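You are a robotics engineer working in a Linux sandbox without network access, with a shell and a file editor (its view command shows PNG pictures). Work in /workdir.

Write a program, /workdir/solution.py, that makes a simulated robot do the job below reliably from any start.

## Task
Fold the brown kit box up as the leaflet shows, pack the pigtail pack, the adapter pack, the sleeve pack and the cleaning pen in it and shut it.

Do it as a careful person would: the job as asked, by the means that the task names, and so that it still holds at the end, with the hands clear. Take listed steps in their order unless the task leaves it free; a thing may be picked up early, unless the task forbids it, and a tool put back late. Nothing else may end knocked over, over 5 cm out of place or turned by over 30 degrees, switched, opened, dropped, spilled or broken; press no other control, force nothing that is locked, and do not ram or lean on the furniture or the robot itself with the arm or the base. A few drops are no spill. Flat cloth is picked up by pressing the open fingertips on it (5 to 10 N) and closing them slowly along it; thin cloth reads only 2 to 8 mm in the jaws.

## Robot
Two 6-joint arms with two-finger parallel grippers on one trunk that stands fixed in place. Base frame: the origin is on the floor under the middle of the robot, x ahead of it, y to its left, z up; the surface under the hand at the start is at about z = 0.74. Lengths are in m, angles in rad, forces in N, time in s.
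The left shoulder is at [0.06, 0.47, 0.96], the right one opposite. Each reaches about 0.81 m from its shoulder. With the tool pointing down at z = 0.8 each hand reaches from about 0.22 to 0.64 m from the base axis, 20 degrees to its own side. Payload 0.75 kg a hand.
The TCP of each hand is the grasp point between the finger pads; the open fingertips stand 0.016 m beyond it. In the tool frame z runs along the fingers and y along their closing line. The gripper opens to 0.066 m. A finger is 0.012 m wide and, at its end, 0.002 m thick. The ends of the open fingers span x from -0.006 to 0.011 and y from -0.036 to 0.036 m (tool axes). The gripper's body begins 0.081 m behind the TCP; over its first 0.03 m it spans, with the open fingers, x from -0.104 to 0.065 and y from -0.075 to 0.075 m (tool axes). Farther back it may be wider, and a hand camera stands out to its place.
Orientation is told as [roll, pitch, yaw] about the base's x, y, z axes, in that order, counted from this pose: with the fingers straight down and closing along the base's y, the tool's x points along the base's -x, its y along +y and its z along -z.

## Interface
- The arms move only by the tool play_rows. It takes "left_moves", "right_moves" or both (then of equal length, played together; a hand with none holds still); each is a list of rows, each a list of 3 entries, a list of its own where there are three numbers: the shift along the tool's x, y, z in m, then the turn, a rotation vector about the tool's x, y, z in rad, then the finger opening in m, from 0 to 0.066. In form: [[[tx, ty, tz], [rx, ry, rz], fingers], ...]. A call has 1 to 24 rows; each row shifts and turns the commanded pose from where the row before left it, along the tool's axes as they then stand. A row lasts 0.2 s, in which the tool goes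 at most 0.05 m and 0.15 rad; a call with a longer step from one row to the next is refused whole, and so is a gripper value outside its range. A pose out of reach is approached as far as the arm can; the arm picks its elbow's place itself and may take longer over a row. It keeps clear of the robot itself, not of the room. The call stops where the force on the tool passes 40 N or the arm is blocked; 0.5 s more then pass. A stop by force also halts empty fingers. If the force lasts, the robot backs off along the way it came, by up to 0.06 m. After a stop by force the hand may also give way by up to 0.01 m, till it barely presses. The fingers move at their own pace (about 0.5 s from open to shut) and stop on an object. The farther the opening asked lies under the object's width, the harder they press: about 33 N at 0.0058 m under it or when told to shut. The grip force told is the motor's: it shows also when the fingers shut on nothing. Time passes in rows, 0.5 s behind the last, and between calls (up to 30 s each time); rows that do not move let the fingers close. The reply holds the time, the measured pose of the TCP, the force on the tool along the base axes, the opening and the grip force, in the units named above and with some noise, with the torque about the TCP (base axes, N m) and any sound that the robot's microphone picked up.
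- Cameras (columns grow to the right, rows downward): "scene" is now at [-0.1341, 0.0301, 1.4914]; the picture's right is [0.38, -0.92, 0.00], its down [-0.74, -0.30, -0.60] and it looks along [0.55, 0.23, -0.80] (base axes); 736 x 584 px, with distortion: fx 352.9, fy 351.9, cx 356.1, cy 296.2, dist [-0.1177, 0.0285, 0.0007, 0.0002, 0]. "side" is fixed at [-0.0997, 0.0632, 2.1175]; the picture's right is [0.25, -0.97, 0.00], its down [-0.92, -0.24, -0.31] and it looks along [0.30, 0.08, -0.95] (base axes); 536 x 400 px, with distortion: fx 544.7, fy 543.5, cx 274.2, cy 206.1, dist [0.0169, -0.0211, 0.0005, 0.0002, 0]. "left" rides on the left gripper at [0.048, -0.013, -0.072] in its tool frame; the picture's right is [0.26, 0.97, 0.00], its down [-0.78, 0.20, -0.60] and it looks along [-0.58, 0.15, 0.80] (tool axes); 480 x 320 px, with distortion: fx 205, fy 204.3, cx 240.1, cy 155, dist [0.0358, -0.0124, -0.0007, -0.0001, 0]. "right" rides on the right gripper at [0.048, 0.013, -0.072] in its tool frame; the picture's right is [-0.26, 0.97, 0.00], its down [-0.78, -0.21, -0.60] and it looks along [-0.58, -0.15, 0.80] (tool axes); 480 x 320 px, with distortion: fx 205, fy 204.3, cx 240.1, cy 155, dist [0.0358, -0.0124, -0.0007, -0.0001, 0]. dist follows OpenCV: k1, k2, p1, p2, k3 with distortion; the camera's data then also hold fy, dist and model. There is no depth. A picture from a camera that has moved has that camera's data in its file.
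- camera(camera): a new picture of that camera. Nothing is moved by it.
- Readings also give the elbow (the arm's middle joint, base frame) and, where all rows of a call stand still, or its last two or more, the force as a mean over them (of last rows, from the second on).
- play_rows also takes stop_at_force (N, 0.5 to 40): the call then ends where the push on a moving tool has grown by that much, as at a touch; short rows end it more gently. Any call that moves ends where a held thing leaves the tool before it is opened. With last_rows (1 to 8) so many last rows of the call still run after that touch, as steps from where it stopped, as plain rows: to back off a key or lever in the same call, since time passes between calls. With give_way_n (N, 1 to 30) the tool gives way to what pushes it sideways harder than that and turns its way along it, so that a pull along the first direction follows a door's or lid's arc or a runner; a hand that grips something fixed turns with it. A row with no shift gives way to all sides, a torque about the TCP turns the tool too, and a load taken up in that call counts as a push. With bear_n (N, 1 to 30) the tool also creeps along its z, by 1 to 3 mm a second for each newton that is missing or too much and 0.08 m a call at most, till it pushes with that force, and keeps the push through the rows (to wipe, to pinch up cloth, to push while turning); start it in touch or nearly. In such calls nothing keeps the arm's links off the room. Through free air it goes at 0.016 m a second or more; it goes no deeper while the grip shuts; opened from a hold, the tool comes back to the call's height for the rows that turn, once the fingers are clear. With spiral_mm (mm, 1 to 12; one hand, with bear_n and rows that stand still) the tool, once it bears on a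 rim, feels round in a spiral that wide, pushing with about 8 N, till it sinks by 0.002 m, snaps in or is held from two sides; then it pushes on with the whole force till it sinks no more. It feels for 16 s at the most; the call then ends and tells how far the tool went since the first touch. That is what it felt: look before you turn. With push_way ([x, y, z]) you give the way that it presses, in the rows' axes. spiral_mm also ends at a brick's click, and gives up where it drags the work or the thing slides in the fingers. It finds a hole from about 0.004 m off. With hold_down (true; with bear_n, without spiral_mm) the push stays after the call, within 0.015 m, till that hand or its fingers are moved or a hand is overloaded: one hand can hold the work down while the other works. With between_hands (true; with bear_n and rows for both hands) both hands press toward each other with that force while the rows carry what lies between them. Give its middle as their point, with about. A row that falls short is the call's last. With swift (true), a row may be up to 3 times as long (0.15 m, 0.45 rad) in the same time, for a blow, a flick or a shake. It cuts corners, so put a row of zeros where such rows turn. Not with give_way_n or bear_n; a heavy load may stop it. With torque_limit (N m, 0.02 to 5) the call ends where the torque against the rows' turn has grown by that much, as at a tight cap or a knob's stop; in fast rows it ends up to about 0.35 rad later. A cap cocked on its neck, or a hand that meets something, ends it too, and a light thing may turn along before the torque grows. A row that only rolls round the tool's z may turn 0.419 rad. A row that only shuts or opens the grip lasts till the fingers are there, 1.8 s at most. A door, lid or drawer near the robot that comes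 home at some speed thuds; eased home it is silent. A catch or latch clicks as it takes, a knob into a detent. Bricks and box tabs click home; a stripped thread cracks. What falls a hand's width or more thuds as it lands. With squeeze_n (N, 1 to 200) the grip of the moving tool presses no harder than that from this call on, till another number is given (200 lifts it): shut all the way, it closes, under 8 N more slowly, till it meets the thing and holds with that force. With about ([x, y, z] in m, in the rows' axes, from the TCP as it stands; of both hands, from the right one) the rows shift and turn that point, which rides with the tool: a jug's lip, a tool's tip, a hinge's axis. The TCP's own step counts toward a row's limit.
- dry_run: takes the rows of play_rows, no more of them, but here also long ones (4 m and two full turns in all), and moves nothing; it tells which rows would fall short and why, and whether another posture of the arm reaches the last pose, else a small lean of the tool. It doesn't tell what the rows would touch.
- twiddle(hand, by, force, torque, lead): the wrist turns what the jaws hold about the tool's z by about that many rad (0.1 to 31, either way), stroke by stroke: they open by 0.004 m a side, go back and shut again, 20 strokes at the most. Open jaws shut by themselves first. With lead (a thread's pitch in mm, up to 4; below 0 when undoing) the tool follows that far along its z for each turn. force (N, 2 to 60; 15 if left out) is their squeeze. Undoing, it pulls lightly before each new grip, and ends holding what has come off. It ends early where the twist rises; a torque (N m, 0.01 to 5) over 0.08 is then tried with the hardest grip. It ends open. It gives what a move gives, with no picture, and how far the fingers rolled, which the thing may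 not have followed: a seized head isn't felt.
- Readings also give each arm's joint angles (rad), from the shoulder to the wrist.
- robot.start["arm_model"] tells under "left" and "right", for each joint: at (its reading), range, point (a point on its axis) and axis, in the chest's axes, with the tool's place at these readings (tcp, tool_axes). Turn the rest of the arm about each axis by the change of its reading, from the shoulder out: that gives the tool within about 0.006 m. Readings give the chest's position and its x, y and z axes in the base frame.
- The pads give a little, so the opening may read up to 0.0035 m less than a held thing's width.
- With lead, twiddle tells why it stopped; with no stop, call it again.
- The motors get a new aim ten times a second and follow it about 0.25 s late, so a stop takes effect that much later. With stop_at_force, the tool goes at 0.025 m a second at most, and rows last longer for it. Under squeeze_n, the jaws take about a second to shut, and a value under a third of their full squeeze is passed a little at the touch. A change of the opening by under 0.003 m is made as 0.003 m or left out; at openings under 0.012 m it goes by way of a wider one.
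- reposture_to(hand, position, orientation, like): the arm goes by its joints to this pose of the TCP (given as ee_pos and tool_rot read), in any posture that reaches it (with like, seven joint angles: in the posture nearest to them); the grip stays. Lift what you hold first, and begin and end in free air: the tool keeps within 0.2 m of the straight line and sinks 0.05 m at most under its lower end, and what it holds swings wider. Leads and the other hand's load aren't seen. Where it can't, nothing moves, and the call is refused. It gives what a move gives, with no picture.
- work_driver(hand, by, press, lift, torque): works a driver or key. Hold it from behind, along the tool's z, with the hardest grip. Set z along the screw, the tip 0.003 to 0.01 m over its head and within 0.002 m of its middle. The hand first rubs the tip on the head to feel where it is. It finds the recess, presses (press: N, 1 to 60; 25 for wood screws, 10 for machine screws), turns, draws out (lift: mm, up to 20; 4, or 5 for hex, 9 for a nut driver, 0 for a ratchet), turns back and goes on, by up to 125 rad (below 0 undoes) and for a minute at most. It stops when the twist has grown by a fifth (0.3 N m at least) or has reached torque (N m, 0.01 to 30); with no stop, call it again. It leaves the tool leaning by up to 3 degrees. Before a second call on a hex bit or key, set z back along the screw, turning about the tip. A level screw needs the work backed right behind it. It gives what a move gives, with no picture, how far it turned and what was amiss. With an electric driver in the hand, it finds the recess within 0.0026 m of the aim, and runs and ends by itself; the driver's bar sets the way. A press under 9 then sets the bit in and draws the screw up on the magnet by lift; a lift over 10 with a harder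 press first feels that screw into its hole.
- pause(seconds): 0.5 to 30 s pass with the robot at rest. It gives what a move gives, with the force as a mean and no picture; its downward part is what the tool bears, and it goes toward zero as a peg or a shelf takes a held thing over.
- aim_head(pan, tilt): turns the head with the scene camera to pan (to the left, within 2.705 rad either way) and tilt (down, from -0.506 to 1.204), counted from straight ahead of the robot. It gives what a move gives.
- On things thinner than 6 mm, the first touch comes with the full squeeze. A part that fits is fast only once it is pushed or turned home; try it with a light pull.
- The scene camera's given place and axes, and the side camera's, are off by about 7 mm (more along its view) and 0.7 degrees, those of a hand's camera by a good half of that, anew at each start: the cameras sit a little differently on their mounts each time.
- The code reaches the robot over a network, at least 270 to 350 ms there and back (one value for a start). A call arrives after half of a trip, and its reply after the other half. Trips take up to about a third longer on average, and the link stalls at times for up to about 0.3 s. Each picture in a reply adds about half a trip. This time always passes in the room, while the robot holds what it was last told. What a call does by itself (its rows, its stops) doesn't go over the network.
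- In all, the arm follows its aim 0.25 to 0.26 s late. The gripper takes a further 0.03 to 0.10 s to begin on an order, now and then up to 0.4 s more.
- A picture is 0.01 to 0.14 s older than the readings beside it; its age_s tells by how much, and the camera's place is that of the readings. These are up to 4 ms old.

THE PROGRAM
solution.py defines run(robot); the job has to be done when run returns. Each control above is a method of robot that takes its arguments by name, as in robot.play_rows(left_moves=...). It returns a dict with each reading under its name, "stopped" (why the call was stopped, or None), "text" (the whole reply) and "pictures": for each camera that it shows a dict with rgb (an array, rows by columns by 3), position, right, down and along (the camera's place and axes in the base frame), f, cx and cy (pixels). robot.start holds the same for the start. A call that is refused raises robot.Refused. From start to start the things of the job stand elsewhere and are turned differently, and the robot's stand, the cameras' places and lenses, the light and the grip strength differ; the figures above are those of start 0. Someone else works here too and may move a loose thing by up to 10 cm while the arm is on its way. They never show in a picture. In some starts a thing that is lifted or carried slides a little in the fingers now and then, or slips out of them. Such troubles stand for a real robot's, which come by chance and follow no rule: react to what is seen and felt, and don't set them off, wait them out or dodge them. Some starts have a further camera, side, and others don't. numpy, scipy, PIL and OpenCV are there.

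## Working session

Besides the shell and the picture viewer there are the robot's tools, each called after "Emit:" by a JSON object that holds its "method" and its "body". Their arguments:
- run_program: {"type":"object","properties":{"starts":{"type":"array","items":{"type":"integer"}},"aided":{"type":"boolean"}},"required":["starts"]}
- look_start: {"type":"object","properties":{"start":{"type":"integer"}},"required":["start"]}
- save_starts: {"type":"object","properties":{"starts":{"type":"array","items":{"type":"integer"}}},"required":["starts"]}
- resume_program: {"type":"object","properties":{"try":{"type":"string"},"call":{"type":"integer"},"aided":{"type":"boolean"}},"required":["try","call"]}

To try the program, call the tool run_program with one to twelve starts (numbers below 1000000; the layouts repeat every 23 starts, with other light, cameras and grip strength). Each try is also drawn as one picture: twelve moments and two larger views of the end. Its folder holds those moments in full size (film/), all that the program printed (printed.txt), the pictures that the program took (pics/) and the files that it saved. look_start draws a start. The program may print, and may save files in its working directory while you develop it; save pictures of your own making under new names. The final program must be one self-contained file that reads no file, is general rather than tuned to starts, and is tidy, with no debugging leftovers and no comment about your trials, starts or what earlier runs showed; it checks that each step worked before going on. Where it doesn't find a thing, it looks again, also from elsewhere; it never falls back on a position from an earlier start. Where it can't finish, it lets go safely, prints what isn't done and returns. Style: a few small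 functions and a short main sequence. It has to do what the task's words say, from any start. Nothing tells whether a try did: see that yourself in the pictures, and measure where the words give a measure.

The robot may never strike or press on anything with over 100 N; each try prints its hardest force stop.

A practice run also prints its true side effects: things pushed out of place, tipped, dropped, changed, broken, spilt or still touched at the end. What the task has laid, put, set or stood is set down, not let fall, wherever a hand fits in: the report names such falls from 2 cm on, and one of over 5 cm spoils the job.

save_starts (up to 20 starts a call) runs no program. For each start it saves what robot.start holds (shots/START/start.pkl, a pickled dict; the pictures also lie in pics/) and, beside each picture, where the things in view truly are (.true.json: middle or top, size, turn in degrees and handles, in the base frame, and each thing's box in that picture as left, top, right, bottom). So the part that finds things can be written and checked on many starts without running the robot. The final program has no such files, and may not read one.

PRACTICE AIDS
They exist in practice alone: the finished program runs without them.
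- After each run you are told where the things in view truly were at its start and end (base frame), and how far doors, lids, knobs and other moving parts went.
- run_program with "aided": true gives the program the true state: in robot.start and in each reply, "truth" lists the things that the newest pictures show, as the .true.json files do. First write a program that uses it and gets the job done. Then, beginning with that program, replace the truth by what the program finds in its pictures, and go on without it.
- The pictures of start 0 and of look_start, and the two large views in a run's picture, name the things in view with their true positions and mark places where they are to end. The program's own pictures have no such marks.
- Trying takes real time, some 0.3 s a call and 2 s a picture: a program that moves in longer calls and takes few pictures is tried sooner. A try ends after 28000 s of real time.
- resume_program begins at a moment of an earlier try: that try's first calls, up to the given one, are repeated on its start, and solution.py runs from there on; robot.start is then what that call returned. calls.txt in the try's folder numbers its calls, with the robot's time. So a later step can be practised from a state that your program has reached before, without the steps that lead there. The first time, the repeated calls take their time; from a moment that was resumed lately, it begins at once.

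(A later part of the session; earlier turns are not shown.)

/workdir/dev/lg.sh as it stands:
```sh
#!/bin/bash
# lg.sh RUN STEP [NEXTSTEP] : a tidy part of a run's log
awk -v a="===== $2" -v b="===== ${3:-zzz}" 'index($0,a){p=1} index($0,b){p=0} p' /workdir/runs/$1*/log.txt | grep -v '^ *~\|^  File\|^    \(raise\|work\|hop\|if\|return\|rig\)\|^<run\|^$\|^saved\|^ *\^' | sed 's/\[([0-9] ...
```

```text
truly, parts that move: brown kit box back wall turns from 90 (shut) to 0 (open) degrees: -0 at the start, -0.5 to 90.5 on the way, 87.7 at the end; brown kit box left side turns from 90 (shut) to 0 (open) degrees: 0 at the start, 0 to 131.7 on the way, 89.3 at the end; brown kit box left back ear turns from 90 (shut) to 0 (open) degrees: 0 at the start, 0 to 170.6 on the way, 89.6 at the end; brown kit box right side turns from 90 (shut) to 0 (open) degrees: -0 at the start, -0 to 126 on the way, 89.3 at the end; brown kit box front wall turns from 90 (shut) to 0 (open) degrees: -0 at the start, -0.3 to 90.5 on the way, 89.5 at the end; brown kit box right back ear turns from 90 (shut) to 0 (open) degrees: 0 at the start, 0 to 169.6 on the way, 89.6 at the end; brown kit box left front ear turns from 90 (shut) to 0 (open) degrees: -0 at the start, -0 to 113.1 on the way, 89.6 at the end; brown kit box wall top turns from 90 (shut) to 0 (open) degrees: -0 at the start, -0.1 to 98.3 on the way, 88.6 at the end
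done

start 166: the program ran to its end; ended at 993 s after 485 calls; force stops 2, the hardest at 40 N; side effects: none; picture: runs/122_start166/film.png
truly, at the start (base frame, m): brown kit box middle [0.323, 0.05, 0.741], turned -24.0 degrees; pigtail pack middle [0.492, -0.23, 0.75], turned -60.0 degrees; brown kit box inside top [0.323, 0.051, 0.743], turned -24.0 degrees; adapter pack middle [0.23, -0.307, 0.751], turned -36.0 degrees; sleeve pack middle [0.379, -0.344, 0.749], turned 175.0 degrees; cleaning pen middle [0.367, -0.213, 0.749], turned 2.0 degrees; brown kit box front wall middle [0.274, -0.058, 0.741], turned to -0.0 degrees (shut 90.0, open 0.0); brown kit box wall top middle [0.262, -0.086, 0.741], turned to -0.0 degrees (shut 90.0, open 0.0); brown kit box inner wall middle [0.25, -0.112, 0.741], turned to -0.0 degrees (shut 90.0, open 0.0); brown kit box left front ear middle [0.167, -0.009, 0.741], turned to -0.0 degrees (shut 90.0, open 0.0); brown kit box right front ear middle [0.382, -0.106, 0.741], turned to -0.0 degrees (shut 90.0, open 0.0); brown kit box left side middle [0.215, 0.098, 0.741], turned to 0.0 degrees (shut 90.0, open 0.0); brown kit box right side middle [0.43, 0.001, 0.741], turned to 0.0 degrees (shut 90.0, open 0.0); brown kit box back wall middle [0.371, 0.157, 0.741], turned to -0.0 degrees (shut 90.0, open 0.0); brown kit box left back ear middle [0.263, 0.205, 0.741], turned to 0.0 degrees (shut 90.0, open 0.0); brown kit box right back ear middle [0.479, 0.108, 0.741], turned to 0.0 degrees (shut 90.0, open 0.0)
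truly, at the end (base frame, m): brown kit box middle [0.366, 0.219, 0.742], turned -17.0 degrees; pigtail pack middle [0.492, -0.23, 0.75], turned -60.0 degrees; brown kit box inside top [0.366, 0.221, 0.743], turned -17.0 degrees; adapter pack middle [0.23, -0.307, 0.751], turned -36.0 degrees; sleeve pack middle [0.379, -0.344, 0.749], turned 175.0 degrees; cleaning pen middle [0.367, -0.213, 0.749], turned 2.0 degrees; brown kit box left back ear middle [0.305, 0.33, 0.781], turned to 90.4 degrees (shut 90.0, open 0.0); brown kit box left side middle [0.26, 0.252, 0.76], turned to 44.3 degrees (shut 90.0, open 0.0); brown kit box left lid wing middle [0.331, 0.475, 0.742], turned to 0.1 degrees (shut 90.0, open 0.0); brown kit box left front ear middle [0.25, 0.152, 0.78], turned to 69.3 degrees (shut 90.0, open 0.0); brown kit box back wall middle [0.4, 0.332, 0.741], turned to -0.0 degrees (shut 90.0, open 0.0); brown kit box inner wall middle [0.333, 0.114, 0.815], turned to 7.4 degrees (shut 90.0, open 0.0); brown kit box right back ear middle [0.466, 0.28, 0.779], turned to 91.0 degrees (shut 90.0, open 0.0); brown kit box lid middle [0.433, 0.44, 0.741], turned to -0.0 degrees (shut 90.0, open 0.0); brown kit box wall top middle [0.33, 0.103, 0.788], turned to 53.1 degrees (shut 90.0, open 0.0); brown kit box front wall middle [0.334, 0.117, 0.763], turned to 53.7 degrees (shut 90.0, open 0.0)
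truly, parts that move: brown kit box front wall turns from 90 (shut) to 0 (open) degrees: -0 at the start, -0 to 96.2 on the way, 53.7 at the end; brown kit box wall top turns from 90 (shut) to 0 (open) degrees: -0 at the start, -0.1 to 102.3 on the way, 53.1 at the end; brown kit box inner wall turns from 90 (shut) to 0 (open) degrees: -0 at the start, -0.2 to 24 on the way, 7.4 at the end; brown kit box left front ear turns from 90 (shut) to 0 (open) degrees: -0 at the start, -0 to 113.9 on the way, 69.3 at the end; brown kit box right front ear turns from 90 (shut) to 0 (open) degrees: -0 at the start, -0 to 121.6 on the way, 70.7 at the end; brown kit box left side turns from 90 (shut) to 0 (open) degrees: 0 at the start, 0 to 118.1 on the way, 44.3 at the end; brown kit box right side turns from 90 (shut) to 0 (open) degrees: 0 at the start, 0 to 126.2 on the way, 62.3 at the end; brown kit box back wall turns from 90 (shut) to 0 (open) degrees: -0 at the start, -0.2 to 0.1 on the way, -0 at the end
Could not raise the near side: the right hand does not reach [0.45  0.102 0.759].
Could not raise the near side: the right hand does not reach [0.424 0.118 0.759].
Could not lock the front wall: the near side is not between the fingers.
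Could not lock the front wall: the near side is not between the fingers.
Could not lock the front wall: the near side is not between the fingers.
Could not lock the front wall: the near side is not between the fingers.
NOT DONE lock_front

start 167: the program ran to its end; ended at 907 s after 433 calls; force stops 1, the hardest at 40 N; side effects: none; picture: runs/122_start167/film.png
truly, at the start (base frame, m): brown kit box middle [0.318, 0.203, 0.741], turned 25.0 degrees; pigtail pack middle [0.599, -0.069, 0.75], turned 142.0 degrees; brown kit box inside top [0.317, 0.205, 0.743], turned 25.0 degrees; adapter pack middle [0.494, -0.012, 0.751], turned 74.0 degrees; sleeve pack middle [0.241, -0.071, 0.749], turned 107.0 degrees; cleaning pen middle [0.378, -0.127, 0.749], turned 47.0 degrees; brown kit box right side middle [0.425, 0.254, 0.741], turned to 0.0 degrees (shut 90.0, open 0.0); brown kit box right back ear middle [0.375, 0.36, 0.741], turned to 0.0 degrees (shut 90.0, open 0.0); brown kit box right front ear middle [0.475, 0.147, 0.741], turned to -0.0 degrees (shut 90.0, open 0.0); brown kit box back wall middle [0.268, 0.31, 0.741], turned to -0.0 degrees (shut 90.0, open 0.0); brown kit box front wall middle [0.368, 0.096, 0.741], turned to -0.0 degrees (shut 90.0, open 0.0); brown kit box wall top middle [0.381, 0.069, 0.741], turned to -0.0 degrees (shut 90.0, open 0.0); brown kit box inner wall middle [0.393, 0.043, 0.741], turned to -0.0 degrees (shut 90.0, open 0.0); brown kit box left side middle [0.211, 0.153, 0.741], turned to 0.0 degrees (shut 90.0, open 0.0); leaflet middle [0.674, 0.215, 0.873], turned -94.0 degrees; brown kit box right lid wing middle [0.316, 0.462, 0.741], turned to 0.0 degrees (shut 90.0, open 0.0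)
truly, at the end (base frame, m): brown kit box middle [0.366, 0.218, 0.742], turned 0.0 degrees; pigtail pack middle [0.599, -0.069, 0.75], turned 142.0 degrees; brown kit box inside top [0.366, 0.219, 0.743], turned 0.0 degrees; adapter pack middle [0.422, -0.175, 0.751], turned 44.0 degrees; sleeve pack middle [0.311, -0.218, 0.749], turned 133.0 degrees; cleaning pen middle [0.378, -0.127, 0.749], turned 47.0 degrees; brown kit box left back ear middle [0.278, 0.306, 0.781], turned to 90.2 degrees (shut 90.0, open 0.0); brown kit box left side middle [0.256, 0.218, 0.761], turned to 47.1 degrees (shut 90.0, open 0.0); brown kit box right back ear middle [0.445, 0.306, 0.779], turned to 90.2 degrees (shut 90.0, open 0.0); brown kit box left lid wing middle [0.258, 0.452, 0.742], turned to 0.1 degrees (shut 90.0, open 0.0); brown kit box back wall middle [0.366, 0.336, 0.741], turned to -0.0 degrees (shut 90.0, open 0.0); brown kit box lid middle [0.366, 0.449, 0.741], turned to -0.0 degrees (shut 90.0, open 0.0); brown kit box inner wall middle [0.366, 0.105, 0.814], turned to 0.4 degrees (shut 90.0, open 0.0); brown kit box left front ear middle [0.276, 0.118, 0.779], turned to 67.4 degrees (shut 90.0, open 0.0); brown kit box right side middle [0.47, 0.217, 0.765], turned to 61.2 degrees (shut 90.0, open 0.0); brown kit box wall top middle [0.366, 0.095, 0.787], turned to 58.2 degrees (shut 90.0, open 0.0)
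truly, parts that move: brown kit box right side turns from 90 (shut) to 0 (open) degrees: 0 at the start, 0 to 125 on the way, 61.2 at the end; brown kit box right back ear turns from 90 (shut) to 0 (open) degrees: 0 at the start, 0 to 172 on the way, 90.2 at the end; brown kit box right front ear turns from 90 (shut) to 0 (open) degrees: -0 at the start, -0 to 116.1 on the way, 68 at the end; brown kit box back wall turns from 90 (shut) to 0 (open) degrees: -0 at the start, -0.2 to 0.1 on the way, -0 at the end; brown kit box front wall turns from 90 (shut) to 0 (open) degrees: -0 at the start, -0.8 to 93.3 on the way, 52.4 at the end; brown kit box wall top turns from 90 (shut) to 0 (open) degrees: -0 at the start, -0.1 to 113.6 on the way, 58.2 at the end; brown kit box inner wall turns from 90 (shut) to 0 (open) degrees: -0 at the start, -0.8 to 11.2 on the way, 0.4 at the end; brown kit box left side turns from 90 (shut) to 0 (open) degrees: 0 at the start, 0 to 122.8 on the way, 47.1 at the end
Could not lock the front wall: the near side is not between the fingers.
Could not lock the front wall: the near side is not between the fingers.
Could not lock the front wall: the near side is not between the fingers.
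Could not lock the front wall: the near side is not between the fingers.
NOT DONE lock_front

start 168: the program ran to its end; ended at 793 s after 393 calls; force stops 2, the hardest at 40 N; side effects: none; picture: runs/122_start168/film.png
truly, at the start (base frame, m): brown kit box middle [0.398, 0.134, 0.741], turned 4.0 degrees; pigtail pack middle [0.546, -0.128, 0.75], turned 83.0 degrees; brown kit box inside top [0.398, 0.136, 0.743], turned 4.0 degrees; adapter pack middle [0.391, -0.226, 0.751], turned 18.0 degrees; sleeve pack middle [0.463, -0.126, 0.749], turned 102.0 degrees; cleaning pen middle [0.318, -0.105, 0.749], turned -67.0 degrees; brown kit box left side middle [0.28, 0.125, 0.741], turned to 0.0 degrees (shut 90.0, open 0.0); brown kit box left front ear middle [0.289, 0.008, 0.741], turned to -0.0 degrees (shut 90.0, open 0.0); brown kit box inner wall middle [0.411, -0.043, 0.741], turned to -0.0 degrees (shut 90.0, open 0.0); brown kit box front wall middle [0.407, 0.016, 0.741], turned to -0.0 degrees (shut 90.0, open 0.0); brown kit box wall top middle [0.409, -0.013, 0.741], turned to -0.0 degrees (shut 90.0, open 0.0); brown kit box left back ear middle [0.271, 0.242, 0.741], turned to 0.0 degrees (shut 90.0, open 0.0); brown kit box back wall middle [0.389, 0.252, 0.741], turned to -0.0 degrees (shut 90.0, open 0.0); brown kit box right side middle [0.515, 0.143, 0.741], turned to 0.0 degrees (shut 90.0, open 0.0); brown kit box right front ear middle [0.524, 0.026, 0.741], turned to -0.0 degrees (shut 90.0, open 0.0); brown kit box right back ear middle [0.506, 0.261, 0.741], turned to 0.0 degrees (shut 90.0, open 0.0)
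truly, at the end (base frame, m): brown kit box middle [0.36, 0.208, 0.742], turned -17.0 degrees; pigtail pack middle [0.546, -0.128, 0.75], turned 83.0 degrees; brown kit box inside top [0.36, 0.21, 0.743], turned -17.0 degrees; adapter pack middle [0.391, -0.226, 0.751], turned 18.0 degrees; sleeve pack middle [0.463, -0.126, 0.749], turned 102.0 degrees; cleaning pen middle [0.363, -0.15, 0.749], turned 1.0 degrees; brown kit box left back ear middle [0.295, 0.323, 0.781], turned to 85.1 degrees (shut 90.0, open 0.0); brown kit box left side middle [0.252, 0.241, 0.758], turned to 36.9 degrees (shut 90.0, open 0.0); brown kit box left lid wing middle [0.326, 0.464, 0.742], turned to 0.0 degrees (shut 90.0, open 0.0); brown kit box back wall middle [0.394, 0.321, 0.741], turned to -0.0 degrees (shut 90.0, open 0.0); brown kit box left front ear middle [0.239, 0.143, 0.78], turned to 71.4 degrees (shut 90.0, open 0.0); brown kit box right back ear middle [0.459, 0.271, 0.778], turned to 89.0 degrees (shut 90.0, open 0.0); brown kit box inner wall middle [0.328, 0.106, 0.816], turned to 11.2 degrees (shut 90.0, open 0.0); brown kit box lid middle [0.428, 0.429, 0.741], turned to -0.0 degrees (shut 90.0, open 0.0); brown kit box wall top middle [0.325, 0.094, 0.79], turned to 47.8 degrees (shut 90.0, open 0.0); brown kit box front wall middle [0.329, 0.107, 0.764], turned to 57.3 degrees (shut 90.0, open 0.0)
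truly, parts that move: brown kit box left side turns from 90 (shut) to 0 (open) degrees: 0 at the start, 0 to 123.1 on the way, 36.9 at the end; brown kit box left front ear turns from 90 (shut) to 0 (open) degrees: -0 at the start, -0 to 115.3 on the way, 71.4 at the end; brown kit box inner wall turns from 90 (shut) to 0 (open) degrees: -0 at the start, -0 to 36.5 on the way, 11.2 at the end; brown kit box front wall turns from 90 (shut) to 0 (open) degrees: -0 at the start, -0.3 to 101.8 on the way, 57.3 at the end; brown kit box wall top turns from 90 (shut) to 0 (open) degrees: -0 at the start, -0.2 to 94 on the way, 47.8 at the end; brown kit box left back ear turns from 90 (shut) to 0 (open) degrees: 0 at the start, -0.7 to 167.7 on the way, 85.1 at the end; brown kit box back wall turns from 90 (shut) to 0 (open) degrees: -0 at the start, -0.1 to 0.2 on the way, -0 at the end; brown kit box right side turns from 90 (shut) to 0 (open) degrees: 0 at the start, 0 to 126.5 on the way, 65 at the end
Could not lock the front wall: the near side is not between the fingers.
Could not lock the front wall: the near side is not between the fingers.
Could not lock the front wall: the near side is not between the fingers.
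Could not lock the front wall: the near side is not between the fingers.
NOT DONE lock_front

start 169: the program ran to its end; ended at 1197 s after 583 calls; force stops 4, the hardest at 40 N; side effects: none; picture: runs/122_start169/film.png
truly, at the start (base frame, m): brown kit box middle [0.283, 0.143, 0.741], turned 4.0 degrees; pigtail pack middle [0.247, -0.232, 0.75], turned 170.0 degrees; brown kit box inside top [0.283, 0.144, 0.743], turned 4.0 degrees; adapter pack middle [0.311, -0.126, 0.751], turned -109.0 degrees; sleeve pack middle [0.509, -0.272, 0.749], turned -128.0 degrees; cleaning pen middle [0.441, -0.178, 0.749], turned -49.0 degrees; brown kit box right front ear middle [0.409, 0.033, 0.741], turned to -0.0 degrees (shut 90.0, open 0.0); brown kit box front wall middle [0.291, 0.025, 0.741], turned to -0.0 degrees (shut 90.0, open 0.0); brown kit box right side middle [0.401, 0.151, 0.741], turned to 0.0 degrees (shut 90.0, open 0.0); brown kit box wall top middle [0.293, -0.005, 0.741], turned to -0.0 degrees (shut 90.0, open 0.0); brown kit box inner wall middle [0.295, -0.035, 0.741], turned to -0.0 degrees (shut 90.0, open 0.0); brown kit box left front ear middle [0.173, 0.017, 0.741], turned to -0.0 degrees (shut 90.0, open 0.0); brown kit box left side middle [0.165, 0.135, 0.741], turned to -0.0 degrees (shut 90.0, open 0.0); brown kit box right back ear middle [0.393, 0.268, 0.741], turned to 0.0 degrees (shut 90.0, open 0.0); brown kit box back wall middle [0.275, 0.261, 0.741], turned to -0.0 degrees (shut 90.0, open 0.0); leaflet middle [0.682, 0.064, 0.873], turned -108.0 degrees
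truly, at the end (base frame, m): brown kit box middle [0.372, -0.108, 0.741], turned 2.0 degrees; pigtail pack middle [0.339, -0.132, 0.753], turned 91.0 degrees; adapter pack middle [0.34, -0.054, 0.754], turned -90.0 degrees; sleeve pack middle [0.414, -0.139, 0.752], turned -89.0 degrees; cleaning pen middle [0.379, -0.095, 0.752], turned -88.0 degrees; brown kit box wall top middle [0.374, -0.197, 0.794], turned to 90.6 degrees (shut 90.0, open 0.0); brown kit box left front ear middle [0.312, -0.198, 0.768], turned to 89.6 degrees (shut 90.0, open 0.0); brown kit box front wall middle [0.374, -0.2, 0.768], turned to 89.5 degrees (shut 90.0, open 0.0); brown kit box lid flap middle [0.374, -0.189, 0.772], turned to 87.3 degrees (shut 90.0, open 0.0); brown kit box inner wall middle [0.374, -0.193, 0.768], turned to 88.7 degrees (shut 90.0, open 0.0); brown kit box right front ear middle [0.437, -0.195, 0.768], turned to 89.6 degrees (shut 90.0, open 0.0); brown kit box left lid wing middle [0.286, -0.107, 0.774], turned to 93.2 degrees (shut 90.0, open 0.0); brown kit box left side middle [0.28, -0.111, 0.768], turned to 89.3 degrees (shut 90.0, open 0.0); brown kit box lid middle [0.372, -0.101, 0.794], turned to 92.4 degrees (shut 90.0, open 0.0)
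truly, parts that move: brown kit box right front ear turns from 90 (shut) to 0 (open) degrees: -0 at the start, -0 to 117.7 on the way, 89.6 at the end; brown kit box front wall turns from 90 (shut) to 0 (open) degrees: -0 at the start, -0.2 to 93.4 on the way, 89.5 at the end; brown kit box right side turns from 90 (shut) to 0 (open) degrees: 0 at the start, 0 to 127.1 on the way, 89.3 at the end; brown kit box wall top turns from 90 (shut) to 0 (open) degrees: -0 at the start, -0.2 to 108.7 on the way, 90.6 at the end; brown kit box inner wall turns from 90 (shut) to 0 (open) degrees: -0 at the start, -0.2 to 109.9 on the way, 88.7 at the end; brown kit box left front ear turns from 90 (shut) to 0 (open) degrees: -0 at the start, -0.1 to 115.2 on the way, 89.6 at the end; brown kit box left side turns from 90 (shut) to 0 (open) degrees: -0 at the start, -0 to 130.9 on the way, 89.3 at the end; brown kit box right back ear turns from 90 (shut) to 0 (open) degrees: 0 at the start, 0 to 172 on the way, 89.4 at the end
Could not fold the near wing: the right hand does not reach [0.457 0.087 0.76 ].
done

start 170: the program ran to its end; ended at 1199 s after 591 calls; force stops 1, the hardest at 40 N; side effects: none; picture: runs/122_start170/film.png
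truly, at the start (base frame, m): brown kit box middle [0.345, 0.05, 0.741], turned 16.0 degrees; pigtail pack middle [0.477, -0.225, 0.75], turned -162.0 degrees; brown kit box inside top [0.345, 0.052, 0.743], turned 16.0 degrees; adapter pack middle [0.618, -0.141, 0.751], turned 86.0 degrees; sleeve pack middle [0.362, -0.258, 0.749], turned -140.0 degrees; cleaning pen middle [0.206, -0.188, 0.749], turned -113.0 degrees; brown kit box front wall middle [0.377, -0.064, 0.741], turned to -0.0 degrees (shut 90.0, open 0.0); brown kit box left side middle [0.231, 0.018, 0.741], turned to 0.0 degrees (shut 90.0, open 0.0); brown kit box right side middle [0.459, 0.082, 0.741], turned to 0.0 degrees (shut 90.0, open 0.0); brown kit box back wall middle [0.313, 0.164, 0.741], turned to -0.0 degrees (shut 90.0, open 0.0); brown kit box wall top middle [0.385, -0.092, 0.741], turned to -0.0 degrees (shut 90.0, open 0.0); brown kit box left front ear middle [0.263, -0.095, 0.741], turned to -0.0 degrees (shut 90.0, open 0.0); brown kit box right front ear middle [0.49, -0.031, 0.741], turned to -0.0 degrees (shut 90.0, open 0.0); brown kit box inner wall middle [0.393, -0.121, 0.741], turned to -0.0 degrees (shut 90.0, open 0.0); brown kit box left back ear middle [0.2, 0.132, 0.741], turned to 0.0 degrees (shut 90.0, open 0.0); brown kit box right back ear middle [0.427, 0.195, 0.741], turned to 0.0 degrees (shut 90.0, open 0.0)
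truly, at the end (base frame, m): brown kit box middle [0.362, -0.106, 0.741], turned 1.0 degrees; pigtail pack middle [0.326, -0.134, 0.753], turned -90.0 degrees; brown kit box inside top [0.362, -0.105, 0.743], turned 1.0 degrees; adapter pack middle [0.326, -0.066, 0.754], turned 90.0 degrees; sleeve pack middle [0.407, -0.136, 0.752], turned 90.0 degrees; cleaning pen middle [0.372, -0.07, 0.752], turned 90.0 degrees; brown kit box wall top middle [0.364, -0.195, 0.795], turned to 90.2 degrees (shut 90.0, open 0.0); brown kit box left front ear middle [0.301, -0.196, 0.768], turned to 89.6 degrees (shut 90.0, open 0.0); brown kit box front wall middle [0.364, -0.198, 0.768], turned to 89.5 degrees (shut 90.0, open 0.0); brown kit box inner wall middle [0.363, -0.191, 0.768], turned to 89.0 degrees (shut 90.0, open 0.0); brown kit box lid flap middle [0.363, -0.187, 0.771], turned to 86.9 degrees (shut 90.0, open 0.0); brown kit box right front ear middle [0.426, -0.194, 0.768], turned to 89.6 degrees (shut 90.0, open 0.0); brown kit box left lid wing middle [0.276, -0.104, 0.773], turned to 93.5 degrees (shut 90.0, open 0.0); brown kit box left side middle [0.27, -0.108, 0.768], turned to 89.4 degrees (shut 90.0, open 0.0); brown kit box lid middle [0.362, -0.099, 0.794], turned to 92.9 degrees (shut 90.0, open 0.0); brown kit box right lid wing middle [0.448, -0.101, 0.773], turned to 93.0 degrees (shut 90.0, open 0.0)
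truly, parts that move: brown kit box front wall turns from 90 (shut) to 0 (open) degrees: -0 at the start, -0.3 to 94 on the way, 89.5 at the end; brown kit box left side turns from 90 (shut) to 0 (open) degrees: 0 at the start, 0 to 131.6 on the way, 89.4 at the end; brown kit box right side turns from 90 (shut) to 0 (open) degrees: 0 at the start, 0 to 124.9 on the way, 89.4 at the end; brown kit box back wall turns from 90 (shut) to 0 (open) degrees: -0 at the start, -1.5 to 90.5 on the way, 87.7 at the end; brown kit box wall top turns from 90 (shut) to 0 (open) degrees: -0 at the start, -0.1 to 92.1 on the way, 90.2 at the end; brown kit box left front ear turns from 90 (shut) to 0 (open) degrees: -0 at the start, -0 to 115.4 on the way, 89.6 at the end; brown kit box right front ear turns from 90 (shut) to 0 (open) degrees: -0 at the start, -0 to 118.9 on the way, 89.6 at the end; brown kit box inner wall turns from 90 (shut) to 0 (open) degrees: -0 at the start, -0.2 to 110.3 on the way, 89 at the end
done

start 171: the program ran to its end; ended at 953 s after 461 calls; force stops 3, the hardest at 47 N; side effects: none; picture: runs/122_start171/film.png
truly, at the start (base frame, m): brown kit box middle [0.396, 0.222, 0.741], turned 4.0 degrees; pigtail pack middle [0.546, -0.124, 0.75], turned -32.0 degrees; brown kit box inside top [0.395, 0.224, 0.743], turned 4.0 degrees; adapter pack middle [0.57, -0.025, 0.751], turned -37.0 degrees; sleeve pack middle [0.349, -0.163, 0.749], turned -117.0 degrees; cleaning pen middle [0.34, -0.056, 0.749], turned -97.0 degrees; brown kit box inner wall middle [0.408, 0.045, 0.741], turned to -0.0 degrees (shut 90.0, open 0.0); brown kit box wall top middle [0.406, 0.074, 0.741], turned to -0.0 degrees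 (shut 90.0, open 0.0); brown kit box left side middle [0.278, 0.213, 0.741], turned to 0.0 degrees (shut 90.0, open 0.0); brown kit box left front ear middle [0.286, 0.096, 0.741], turned to -0.0 degrees (shut 90.0, open 0.0); brown kit box front wall middle [0.404, 0.104, 0.741], turned to -0.0 degrees (shut 90.0, open 0.0); brown kit box back wall middle [0.387, 0.34, 0.741], turned to -0.0 degrees (shut 90.0, open 0.0); brown kit box left back ear middle [0.269, 0.33, 0.741], turned to 0.0 degrees (shut 90.0, open 0.0); brown kit box right side middle [0.513, 0.23, 0.741], turned to 0.0 degrees (shut 90.0, open 0.0); brown kit box right front ear middle [0.522, 0.113, 0.741], turned to -0.0 degrees (shut 90.0, open 0.0); brown kit box right back ear middle [0.505, 0.348, 0.741], turned to 0.0 degrees (shut 90.0, open 0.0)
truly, at the end (base frame, m): brown kit box middle [0.367, 0.217, 0.742], turned -1.0 degrees; pigtail pack middle [0.546, -0.124, 0.75], turned -32.0 degrees; brown kit box inside top [0.367, 0.218, 0.743], turned -1.0 degrees; adapter pack middle [0.57, -0.025, 0.751], turned -37.0 degrees; sleeve pack middle [0.349, -0.163, 0.749], turned -117.0 degrees; cleaning pen middle [0.425, -0.161, 0.749], turned -91.0 degrees; brown kit box left back ear middle [0.279, 0.306, 0.781], turned to 90.9 degrees (shut 90.0, open 0.0); brown kit box left side middle [0.257, 0.218, 0.761], turned to 46.3 degrees (shut 90.0, open 0.0); brown kit box left lid wing middle [0.262, 0.453, 0.742], turned to 0.1 degrees (shut 90.0, open 0.0); brown kit box back wall middle [0.368, 0.335, 0.741], turned to -0.0 degrees (shut 90.0, open 0.0); brown kit box right back ear middle [0.446, 0.303, 0.779], turned to 91.9 degrees (shut 90.0, open 0.0); brown kit box lid middle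 [0.37, 0.448, 0.741], turned to 0.0 degrees (shut 90.0, open 0.0); brown kit box inner wall middle [0.365, 0.104, 0.814], turned to 7.1 degrees (shut 90.0, open 0.0); brown kit box left front ear middle [0.275, 0.118, 0.779], turned to 66.7 degrees (shut 90.0, open 0.0); brown kit box right side middle [0.471, 0.215, 0.765], turned to 61.5 degrees (shut 90.0, open 0.0); brown kit box lid flap middle [0.371, 0.556, 0.742], turned to 0.0 degrees (shut 90.0, open 0.0)
truly, parts that move: brown kit box inner wall turns from 90 (shut) to 0 (open) degrees: -0 at the start, -0.1 to 26.8 on the way, 7.1 at the end; brown kit box wall top turns from 90 (shut) to 0 (open) degrees: -0 at the start, -0.2 to 103.5 on the way, 53.7 at the end; brown kit box left side turns from 90 (shut) to 0 (open) degrees: 0 at the start, 0 to 117.6 on the way, 46.3 at the end; brown kit box left front ear turns from 90 (shut) to 0 (open) degrees: -0 at the start, -1.3 to 122.9 on the way, 66.7 at the end; brown kit box front wall turns from 90 (shut) to 0 (open) degrees: -0 at the start, -0.5 to 92.1 on the way, 51.6 at the end; brown kit box back wall turns from 90 (shut) to 0 (open) degrees: -0 at the start, -0.2 to 0.3 on the way, -0 at the end; brown kit box left back ear turns from 90 (shut) to 0 (open) degrees: 0 at the start, 0 to 172 on the way, 90.9 at the end; brown kit box right side turns from 90 (shut) to 0 (open) degrees: 0 at the start, 0 to 125.6 on the way, 61.5 at the end
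Could not fold the ears in: the left hand was stopped: stopped in row 5 (left hand): the force on the tool passed its limit at 47 N (the readings are from after the stop); the commanded pose is now the measured one.
Could not lock the front wall: the near side is not between the fingers.
Could not lock the front wall: the near side is not between the fingers.
Could not lock the front wall: the near side is not between the fingers.
Could not lock the front wall: the near side is not between the fingers.
NOT DONE lock_front

start 172: the program ran to its end; ended at 1045 s after 507 calls; force stops 2, the hardest at 40 N; side effects: none; picture: runs/122_start172/film.png
truly, at the start (base frame, m): brown kit box middle [0.401, 0.119, 0.741], turned -13.0 degrees; pigtail pack middle [0.536, -0.2, 0.75], turned 69.0 degrees; brown kit box inside top [0.401, 0.121, 0.743], turned -13.0 degrees; adapter pack middle [0.441, -0.12, 0.751], turned 9.0 degrees; sleeve pack middle [0.334, -0.24, 0.749], turned 85.0 degrees; cleaning pen middle [0.299, -0.135, 0.749], turned 42.0 degrees; brown kit box left side middle [0.286, 0.146, 0.741], turned to 0.0 degrees (shut 90.0, open 0.0); brown kit box inner wall middle [0.36, -0.054, 0.741], turned to -0.0 degrees (shut 90.0, open 0.0); brown kit box left front ear middle [0.259, 0.032, 0.741], turned to -0.0 degrees (shut 90.0, open 0.0); brown kit box front wall middle [0.374, 0.004, 0.741], turned to -0.0 degrees (shut 90.0, open 0.0); brown kit box wall top middle [0.367, -0.025, 0.741], turned to -0.0 degrees (shut 90.0, open 0.0); brown kit box right front ear middle [0.489, -0.023, 0.741], turned to -0.0 degrees (shut 90.0, open 0.0); brown kit box left back ear middle [0.313, 0.26, 0.741], turned to 0.0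 degrees (shut 90.0, open 0.0); brown kit box back wall middle [0.428, 0.234, 0.741], turned to -0.0 degrees (shut 90.0, open 0.0); brown kit box right side middle [0.516, 0.092, 0.741], turned to 0.0 degrees (shut 90.0, open 0.0); brown kit box right back ear middle [0.543, 0.206, 0.741], turned to 0.0 degrees (shut 90.0, open 0.0)
truly, at the end (base frame, m): brown kit box middle [0.376, -0.102, 0.741], turned 1.0 degrees; pigtail pack middle [0.34, -0.134, 0.753], turned 91.0 degrees; brown kit box inside top [0.376, -0.1, 0.743], turned 1.0 degrees; adapter pack middle [0.34, -0.058, 0.754], turned 90.0 degrees; sleeve pack middle [0.42, -0.137, 0.752], turned 91.0 degrees; cleaning pen middle [0.386, -0.06, 0.752], turned 90.0 degrees; brown kit box wall top middle [0.378, -0.191, 0.795], turned to 90.1 degrees (shut 90.0, open 0.0); brown kit box left front ear middle [0.316, -0.192, 0.768], turned to 89.6 degrees (shut 90.0, open 0.0); brown kit box front wall middle [0.378, -0.194, 0.768], turned to 89.5 degrees (shut 90.0, open 0.0); brown kit box lid flap middle [0.378, -0.182, 0.773], turned to 87.4 degrees (shut 90.0, open 0.0); brown kit box inner wall middle [0.378, -0.187, 0.768], turned to 89.2 degrees (shut 90.0, open 0.0); brown kit box right front ear middle [0.441, -0.189, 0.768], turned to 89.6 degrees (shut 90.0, open 0.0); brown kit box left lid wing middle [0.29, -0.1, 0.774], turned to 93.2 degrees (shut 90.0, open 0.0); brown kit box left side middle [0.284, -0.104, 0.768], turned to 89.3 degrees (shut 90.0, open 0.0); brown kit box lid middle [0.376, -0.095, 0.795], turned to 92.2 degrees (shut 90.0, open 0.0)
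truly, parts that move: brown kit box left side turns from 90 (shut) to 0 (open) degrees: 0 at the start, 0 to 131.4 on the way, 89.3 at the end; brown kit box inner wall turns from 90 (shut) to 0 (open) degrees: -0 at the start, -0.1 to 109.8 on the way, 89.2 at the end; brown kit box left front ear turns from 90 (shut) to 0 (open) degrees: -0 at the start, -0 to 114.4 on the way, 89.6 at the end; brown kit box front wall turns from 90 (shut) to 0 (open) degrees: -0 at the start, -0.5 to 93.3 on the way, 89.5 at the end; brown kit box wall top turns from 90 (shut) to 0 (open) degrees: -0 at the start, -0.1 to 96.6 on the way, 90.1 at the end; brown kit box right front ear turns from 90 (shut) to 0 (open) degrees: -0 at the start, -0 to 118 on the way, 89.6 at the end; brown kit box left back ear turns from 90 (shut) to 0 (open) degrees: 0 at the start, 0 to 165.6 on the way, 89.4 at the end; brown kit box back wall turns from 90 (shut) to 0 (open) degrees: -0 at the start, -1 to 90.4 on the way, 87.6 at the end
Could not raise the near side: the right hand does not reach [0.427 0.117 0.759].
done

start 174: the program ran to its end; ended at 870 s after 436 calls; force stops 3, the hardest at 40 N; side effects: none; picture: runs/122_start174/film.png
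truly, at the start (base frame, m): brown kit box middle [0.249, 0.192, 0.741], turned -2.0 degrees; pigtail pack middle [0.479, 0.066, 0.75], turned 141.0 degrees; brown kit box inside top [0.249, 0.194, 0.743], turned -2.0 degrees; adapter pack middle [0.409, -0.168, 0.751], turned 13.0 degrees; sleeve pack middle [0.269, -0.157, 0.749], turned -69.0 degrees; cleaning pen middle [0.368, -0.037, 0.749], turned -175.0 degrees; brown kit box right side middle [0.367, 0.187, 0.741], turned to 0.0 degrees (shut 90.0, open 0.0); brown kit box right front ear middle [0.362, 0.07, 0.741], turned to -0.0 degrees (shut 90.0, open 0.0); brown kit box front wall middle [0.244, 0.074, 0.741], turned to -0.0 degrees (shut 90.0, open 0.0); brown kit box inner wall middle [0.242, 0.015, 0.741], turned to -0.0 degrees (shut 90.0, open 0.0); brown kit box wall top middle [0.243, 0.044, 0.741], turned to -0.0 degrees (shut 90.0, open 0.0); brown kit box right back ear middle [0.372, 0.305, 0.741], turned to 0.0 degrees (shut 90.0, open 0.0); brown kit box back wall middle [0.254, 0.31, 0.741], turned to -0.0 degrees (shut 90.0, open 0.0); brown kit box left side middle [0.131, 0.197, 0.741], turned to 0.0 degrees (shut 90.0, open 0.0); brown kit box left front ear middle [0.126, 0.08, 0.741], turned to -0.0 degrees (shut 90.0, open 0.0); brown kit box left back ear middle [0.136, 0.315, 0.741], turned to 0.0 degrees (shut 90.0, open 0.0)
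truly, at the end (base frame, m): brown kit box middle [0.363, 0.208, 0.742], turned -21.0 degrees; pigtail pack middle [0.512, -0.135, 0.75], turned 135.0 degrees; brown kit box inside top [0.364, 0.21, 0.743], turned -21.0 degrees; adapter pack middle [0.409, -0.168, 0.751], turned 13.0 degrees; sleeve pack middle [0.269, -0.157, 0.749], turned -69.0 degrees; cleaning pen middle [0.367, -0.24, 0.749], turned -180.0 degrees; brown kit box left back ear middle [0.308, 0.326, 0.781], turned to 86.7 degrees (shut 90.0, open 0.0); brown kit box left side middle [0.258, 0.249, 0.758], turned to 37.7 degrees (shut 90.0, open 0.0); brown kit box left front ear middle [0.239, 0.152, 0.78], turned to 72.5 degrees (shut 90.0, open 0.0); brown kit box left lid wing middle [0.348, 0.466, 0.742], turned to 0.1 degrees (shut 90.0, open 0.0); brown kit box inner wall middle [0.325, 0.109, 0.815], turned to 1.9 degrees (shut 90.0, open 0.0); brown kit box back wall middle [0.406, 0.318, 0.741], turned to -0.0 degrees (shut 90.0, open 0.0); brown kit box right back ear middle [0.467, 0.262, 0.778], turned to 91.2 degrees (shut 90.0, open 0.0); brown kit box lid middle [0.447, 0.424, 0.741], turned to 0.0 degrees (shut 90.0, open 0.0); brown kit box wall top middle [0.32, 0.097, 0.789], turned to 57.8 degrees (shut 90.0, open 0.0); brown kit box front wall middle [0.325, 0.109, 0.764], turned to 56.4 degrees (shut 90.0, open 0.0)
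truly, parts that move: brown kit box right side turns from 90 (shut) to 0 (open) degrees: 0 at the start, 0 to 122.5 on the way, 63 at the end; brown kit box right front ear turns from 90 (shut) to 0 (open) degrees: -0 at the start, -0 to 133.6 on the way, 78.7 at the end; brown kit box front wall turns from 90 (shut) to 0 (open) degrees: -0 at the start, -0.7 to 100.8 on the way, 56.4 at the end; brown kit box inner wall turns from 90 (shut) to 0 (open) degrees: -0 at the start, -0.2 to 17.1 on the way, 1.9 at the end; brown kit box wall top turns from 90 (shut) to 0 (open) degrees: -0 at the start, -0.1 to 113.1 on the way, 57.8 at the end; brown kit box right back ear turns from 90 (shut) to 0 (open) degrees: 0 at the start, 0 to 172 on the way, 91.2 at the end; brown kit box back wall turns from 90 (shut) to 0 (open) degrees: -0 at the start, -0 to 0.2 on the way, -0 at the end; brown kit box left side turns from 90 (shut) to 0 (open) degrees: 0 at the start, 0 to 128.8 on the way, 37.7 at the end
Could not lock the front wall: the near side is not between the fingers.
Could not lock the front wall: the near side is not between the fingers.
Could not lock the front wall: the near side is not between the fingers.
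Could not lock the front wall: the near side is not between the fingers.
NOT DONE lock_front

start 211: the program ran to its end; ended at 1300 s after 627 calls; force stops 1, the hardest at 40 N; side effects: none; picture: runs/122_start211/film.png
truly, at the start (base frame, m): brown kit box middle [0.272, 0.097, 0.741], turned 32.0 degrees; pigtail pack middle [0.601, 0.156, 0.75], turned 158.0 degrees; brown kit box inside top [0.271, 0.099, 0.743], turned 32.0 degrees; adapter pack middle [0.544, -0.006, 0.751], turned 178.0 degrees; sleeve pack middle [0.568, -0.161, 0.749], turned 116.0 degrees; cleaning pen middle [0.45, -0.175, 0.749], turned -73.0 degrees; brown kit box inner wall middle [0.366, -0.053, 0.741], turned to -0.0 degrees (shut 90.0, open 0.0); brown kit box wall top middle [0.35, -0.028, 0.741], turned to -0.0 degrees (shut 90.0, open 0.0); brown kit box right side middle [0.372, 0.16, 0.741], turned to 0.0 degrees (shut 90.0, open 0.0); brown kit box left front ear middle [0.234, -0.065, 0.741], turned to -0.0 degrees (shut 90.0, open 0.0); brown kit box front wall middle [0.335, -0.003, 0.741], turned to -0.0 degrees (shut 90.0, open 0.0); brown kit box right front ear middle [0.434, 0.06, 0.741], turned to -0.0 degrees (shut 90.0, open 0.0); brown kit box right back ear middle [0.309, 0.259, 0.741], turned to 0.0 degrees (shut 90.0, open 0.0); brown kit box back wall middle [0.209, 0.197, 0.741], turned to -0.0 degrees (shut 90.0, open 0.0); brown kit box left side middle [0.172, 0.034, 0.741], turned to 0.0 degrees (shut 90.0, open 0.0); brown kit box left back ear middle [0.109, 0.134, 0.741], turned to 0.0 degrees (shut 90.0, open 0.0)
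truly, at the end (base frame, m): brown kit box middle [0.326, 0.034, 0.741], turned 18.0 degrees; pigtail pack middle [0.297, 0.0, 0.753], turned 108.0 degrees; brown kit box inside top [0.325, 0.036, 0.743], turned 18.0 degrees; adapter pack middle [0.276, 0.07, 0.754], turned -72.0 degrees; sleeve pack middle [0.379, 0.022, 0.752], turned 107.0 degrees; cleaning pen middle [0.33, 0.054, 0.752], turned -72.0 degrees; leaflet middle [0.442, 0.445, 0.873], turned -42.0 degrees; brown kit box lid flap middle [0.218, 0.356, 0.742], turned to 0.9 degrees (shut 90.0, open 0.0); brown kit box lid middle [0.252, 0.253, 0.742], turned to -0.0 degrees (shut 90.0, open 0.0); brown kit box right lid wing middle [0.353, 0.291, 0.742], turned to 0.1 degrees (shut 90.0, open 0.0); brown kit box left lid wing middle [0.149, 0.223, 0.742], turned to 0.0 degrees (shut 90.0, open 0.0); brown kit box right back ear middle [0.357, 0.137, 0.768], turned to 89.8 degrees (shut 90.0, open 0.0); brown kit box back wall middle [0.288, 0.146, 0.742], turned to 0.0 degrees (shut 90.0, open 0.0); brown kit box left back ear middle [0.238, 0.099, 0.768], turned to 88.6 degrees (shut 90.0, open 0.0); brown kit box left front ear middle [0.294, -0.07, 0.768], turned to 89.6 degrees (shut 90.0, open 0.0); brown kit box wall top middle [0.354, -0.05, 0.794], turned to 94.7 degrees (shut 90.0, open 0.0)
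truly, parts that move: brown kit box inner wall turns from 90 (shut) to 0 (open) degrees: -0 at the start, -0.7 to 109.7 on the way, 84.5 at the end; brown kit box wall top turns from 90 (shut) to 0 (open) degrees: -0 at the start, -0.2 to 115.2 on the way, 94.7 at the end; brown kit box right side turns from 90 (shut) to 0 (open) degrees: 0 at the start, 0 to 126 on the way, 89.8 at the end; brown kit box left front ear turns from 90 (shut) to 0 (open) degrees: -0 at the start, -0 to 122.7 on the way, 89.6 at the end; brown kit box front wall turns from 90 (shut) to 0 (open) degrees: -0 at the start, -0.8 to 97.4 on the way, 89.5 at the end; brown kit box right front ear turns from 90 (shut) to 0 (open) degrees: -0 at the start, -0 to 122.9 on the way, 89.6 at the end; brown kit box right back ear turns from 90 (shut) to 0 (open) degrees: 0 at the start, 0 to 172 on the way, 89.8 at the end; brown kit box back wall turns from 90 (shut) to 0 (open) degrees: -0 at the start, -0.3 to 0.2 on the way, 0 at the end
Could not place the blank: the box could not be slid.
Could not fold the ears in: the box could not be slid.
Could not fold the ears in: the box could not be slid.
Could not pack the items: not packed: pigtail pack.
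Could not pack the items: the pigtail pack is out of reach.
Could not pack the items: the pigtail pack is out of reach.
Could not pack the items: the pigtail pack is out of reach.
NOT DONE pack
```

```bash
cd /workdir; grep -c 'out of step' runs/122_*/log.txt | tr '\n' ' '; echo; for s in 167 164; do echo "== $s"; dev/lg.sh 122_start$s far_side fold_ears; done
```

```text
runs/122_start162/log.txt:0 runs/122_start163/log.txt:0 runs/122_start164/log.txt:0 runs/122_start166/log.txt:0 runs/122_start167/log.txt:0 runs/122_start168/log.txt:0 runs/122_start169/log.txt:0 runs/122_start170/log.txt:1 runs/122_start171/log.txt:0 runs/122_start172/log.txt:0 runs/122_start174/log.txt:0 runs/122_start211/log.txt:0 
== 167
===== far_side
station 0.345 0.195 [0.345 0.195] 0.0 0.034
station 0.345 0.195 [ 0.265 -0.025] 0.0 0.006
station 0.345 0.195 [0.345 0.195] 0.0 0.034
located [0.342 0.197] 3.2 {}  
   pressed right 20 12.0 [ 2.7  4.8 22.8]
station 0.345 0.195 [0.345 0.195] 0.0 0.034
station 0.345 0.195 [0.345 0.195] 3.0 0.032
located [0.341 0.195] 3.0 {}  
 206 seated gf 9.8 shift -0.9  [52  0  1] [-6  1  7] F [20 -2  5] w58.7 
 209 lifted gf 0.0  [ 16 -12  34] [-39  -9  40] F [ 8 -8 -4] w55.8 
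located [0.342 0.195] 5.5 {}  
station 0.345 0.195 [0.345 0.195] 6.0 0.031
located [0.342 0.195] 5.5 {}  
 225 seated gf 5.8 shift -4.8  [48  0  1] [-10   0   7] F [18 -2  9] w57.4 
 228 lifted gf 2.6  [28  2 36] [-28   3  41] F [13 -5 -4] w56.5 
 230 set  [62  2  9] [ 6  2 14] F [-6  5  2] w55.8 
 237 upright gf 2.3  [-18  -2  42] [-74  -1  49] F [10 -7 -3] w56.3 
 239 folded gf 0.2  [-29  -2  37] [-84  -2  44] F [ 8 -5  1] w56.0 
 246 far side  [-80 151 321] [-48 197 321] F [ 4 -4  2] w55.8 
===== near_side
station 0.399 0.195 [0.404 0.195] 0.0 0.011
station 0.399 0.195 [0.389 0.175] 30.0 0.008
station 0.399 0.195 [0.404 0.195] 0.0 0.011
located [0.339 0.194] 5.5 {}  
   pressed left 14 9.0 [ 3.5 -1.1  9.9]
   lag right 8
   lag left 0
located [0.399 0.198] 1.3 {}  
station 0.399 0.195 [0.404 0.195] 0.0 0.011
station 0.399 0.195 [0.404 0.195] 1.0 0.011
located [0.384 0.2  ] 0.4 {}  
 284 seated gf 0.0 shift -10.0  [-32 -10  12] [23 -6  6] F [ 2 -2  0] w55.6 
 287 lifted gf 0.1  [-43  -6  46] [12 -4 39] F [ 2 -1 -6] w55.6 
located [0.383 0.201] 0.4 {}  
station 0.399 0.195 [0.404 0.195] 0.0 0.011
   STOP 294.8 stopped in row 8 (right hand): the force on the tool passed its limit at 40 N
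   lag right 13
located [0.4 0.2] 1.1 {}  
station 0.399 0.195 [0.404 0.195] 1.0 0.011
located [0.395 0.198] 0.8 {}  
 312 seated gf 6.9 shift -3.4  [-8 -5  6] [49 -5  1] F [15 -3  0] w57.8 
 314 lifted gf 0.1  [-35  -4  45] [21 -2 39] F [ 0  0 -6] w55.6 
located [0.401 0.196] -1.7 {}  
station 0.399 0.195 [0.404 0.195] -2.0 0.012
located [0.401 0.197] -1.7 {}  
 330 seated gf 10.1 shift -0.6  [-6 -1  6] [52 -1  1] F [19 -5  6] w58.7 
 333 lifted gf 2.9  [-21  -5  39] [36 -5 35] F [ 8 -4 -7] w56.7 
 336 set  [11  1 16] [66  1 11] F [ 1 -1  3] w55.6 
 343 upright gf 2.1  [-70   2  49] [-14   2  41] F [ 8 -5  3] w56.2 
 344 folded gf 0.5  [-81   3  43] [-26   3  35] F [ 7 -3  6] w56.0 
 351 near side  [-161  134  322] [-134  183  322] F [-1  0 -4] w55.6 
== 164
===== far_side
station 0.345 0.195 [0.345 0.195] 0.0 0.034
station 0.345 0.195 [ 0.265 -0.025] 0.0 0.006
station 0.345 0.195 [0.345 0.195] 0.0 0.034
located [0.349 0.193] 0.3 {}  
   pressed right 20 12.0 [ 4.8  8.8 23.3]
station 0.345 0.195 [0.345 0.195] 0.0 0.034
station 0.345 0.195 [0.345 0.195] 0.0 0.033
located [0.349 0.191] 0.2 {}  
 153 seated gf 9.5 shift -1.3  [52  3  1] [-7  3  7] F [15  3  5] w59.7 
 156 lifted gf 0.1  [ 18 -13  34] [-37 -10  40] F [ 9 -7 -4] w55.5 
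located [0.353 0.19 ] 2.5 {}  
station 0.345 0.195 [0.345 0.195] 3.0 0.032
located [0.353 0.19 ] 2.6 {}  
 171 seated gf 5.2 shift -6.7  [46  2  1] [-12   2   7] F [13  3  8] w57.9 
 174 lifted gf 2.7  [26  2 35] [-31   2  41] F [14 -5 -4] w57.1 
 177 set  [62  1 11] [ 6  1 16] F [0 1 3] w56.2 
 184 upright gf 2.0  [-19  -2  41] [-75  -1  49] F [11 -6 -3] w57.2 
 185 folded gf 0.9  [-28  -1  36] [-84  -1  44] F [ 9 -6  1] w56.6 
 192 far side  [-99 153 321] [-69 200 321] F [ 5 -3  3] w56.2 
===== near_side
station 0.399 0.195 [0.404 0.195] 0.0 0.011
station 0.399 0.195 [0.389 0.175] 30.0 0.008
station 0.399 0.195 [0.404 0.195] 0.0 0.011
station 0.399 0.195 [0.404 0.195] 3.0 0.011
   lag right 19
located [0.393 0.194] 4.7 {}  
station 0.399 0.195 [0.404 0.195] 0.0 0.011
located [0.393 0.194] 4.5 {}  
   pressed left 14 4.5 [-2.1  0.  19.1]
   lag right -2
   lag left 1
located [0.405 0.196] 1.2 {}  
station 0.399 0.195 [0.404 0.195] 0.0 0.011
station 0.399 0.195 [0.404 0.195] 1.0 0.011
located [0.397 0.195] 1.0 {}  
 233 seated gf 10.3 shift 0.0  [-6  2  5] [54  1 -1] F [19 -2  6] w60.3 
 236 lifted gf 0.1  [-35  -6  46] [20 -4 39] F [ 1 -1 -5] w55.7 
located [0.401 0.195] -1.3 {}  
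station 0.399 0.195 [0.404 0.195] -1.0 0.012
located [0.4   0.195] -1.3 {}  
 252 seated gf 9.2 shift -0.5  [-7  2  5] [53  1  0] F [18 -1  2] w60.7 
 255 lifted gf 3.5  [-24   0  42] [34  0 36] F [ 8 -2 -4] w57.9 
 257 set  [ 6  0 17] [62  0 12] F [-1  1  2] w56.4 
 264 upright gf 1.8  [-72   1  47] [-15   0  39] F [10 -5  2] w57.3 
 266 folded gf 1.4  [-82   1  41] [-25   1  33] F [ 9 -5  6] w57.0 
 273 near side  [-158  138  321] [-131  187  321] F [-1  0 -4] w56.4 
```

```bash
cd /workdir; for f in runs/121_*/log.txt runs/118_*/log.txt; do printf "%s " ${f:5:12}; awk '/===== near_side/{p=1} /===== fold_ears/{p=0} p' $f | grep 'upright\|folded\|near side \[' | sed 's/\[[^]]*\]//g' | awk '{printf "%s %s %s %s| ",$2,$3,$4,$5}'; awk '/===== lock_front/{p=1} /===== pack/{p=0} p' $f | grep -m1 -o 'Ls=[0-9]*'; done
```

```text
121_start153 upright gf 1.5 Ls=116| folded gf 2.3 Ls=132| near side Ls=72 F| Ls=64
121_start154 upright gf 1.5 Ls=108| folded gf 0.8 Ls=124| near side Ls=66 F| Ls=60
121_start155 upright gf 1.7 Ls=114| folded gf 2.1 Ls=131| near side Ls=72 F| Ls=64
121_start156 upright gf 1.4 Ls=112| folded gf 1.4 Ls=130| near side Ls=70 F| Ls=63
121_start157 upright gf 1.1 Ls=115| folded gf 1.4 Ls=131| near side Ls=71 F| Ls=62
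121_start158 upright gf 2.0 Ls=115| folded gf 0.4 Ls=132| near side Ls=72 F| Ls=63
121_start159 upright gf 2.0 Ls=114| folded gf 1.9 Ls=132| near side Ls=72 F| Ls=64
121_start160 upright gf 2.1 Ls=118| folded gf 2.2 Ls=135| near side Ls=73 F| Ls=66
121_start161 upright gf 1.0 Ls=114| folded gf 1.4 Ls=130| near side Ls=70 F| Ls=63
121_start165 121_start173 upright gf 0.6 Ls=109| folded gf 0.5 Ls=128| near side Ls=68 F| Ls=61
121_start188 118_start139 upright gf 2.3 Ls=113| folded gf 1.6 Ls=130| near side Ls=70 F| Ls=63
118_start140 upright gf 2.0 Ls=115| folded gf 1.9 Ls=132| near side Ls=73 F| Ls=70
118_start141 upright gf 2.1 Ls=109| folded gf 0.3 Ls=128| near side Ls=68 F| Ls=61
118_start143 upright gf 2.1 Ls=115| folded gf 1.5 Ls=132| near side Ls=72 F| Ls=62
118_start144 upright gf 1.5 Ls=112| folded gf 0.9 Ls=130| near side Ls=70 F| Ls=63
118_start145 upright gf 2.2 Ls=115| folded gf 1.4 Ls=133| near side Ls=72 F| Ls=64
118_start146 upright gf 2.3 Ls=115| folded gf 1.8 Ls=132| near side Ls=72 F| Ls=64
118_start147 upright gf 2.6 Ls=117| folded gf 2.3 Ls=131| near side Ls=71 F| Ls=63
118_start148 upright gf 1.5 Ls=120| folded gf 2.1 Ls=135| near side Ls=74 F| Ls=65
118_start149 upright gf 1.6 Ls=114| folded gf 1.1 Ls=131| near side Ls=71 F| Ls=63
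118_start150 upright gf 2.6 Ls=117| folded gf 2.6 Ls=134| near side Ls=72 F| Ls=64
118_start151 upright gf 2.4 Ls=119| folded gf 2.2 Ls=135| near side Ls=73 F| Ls=66
```

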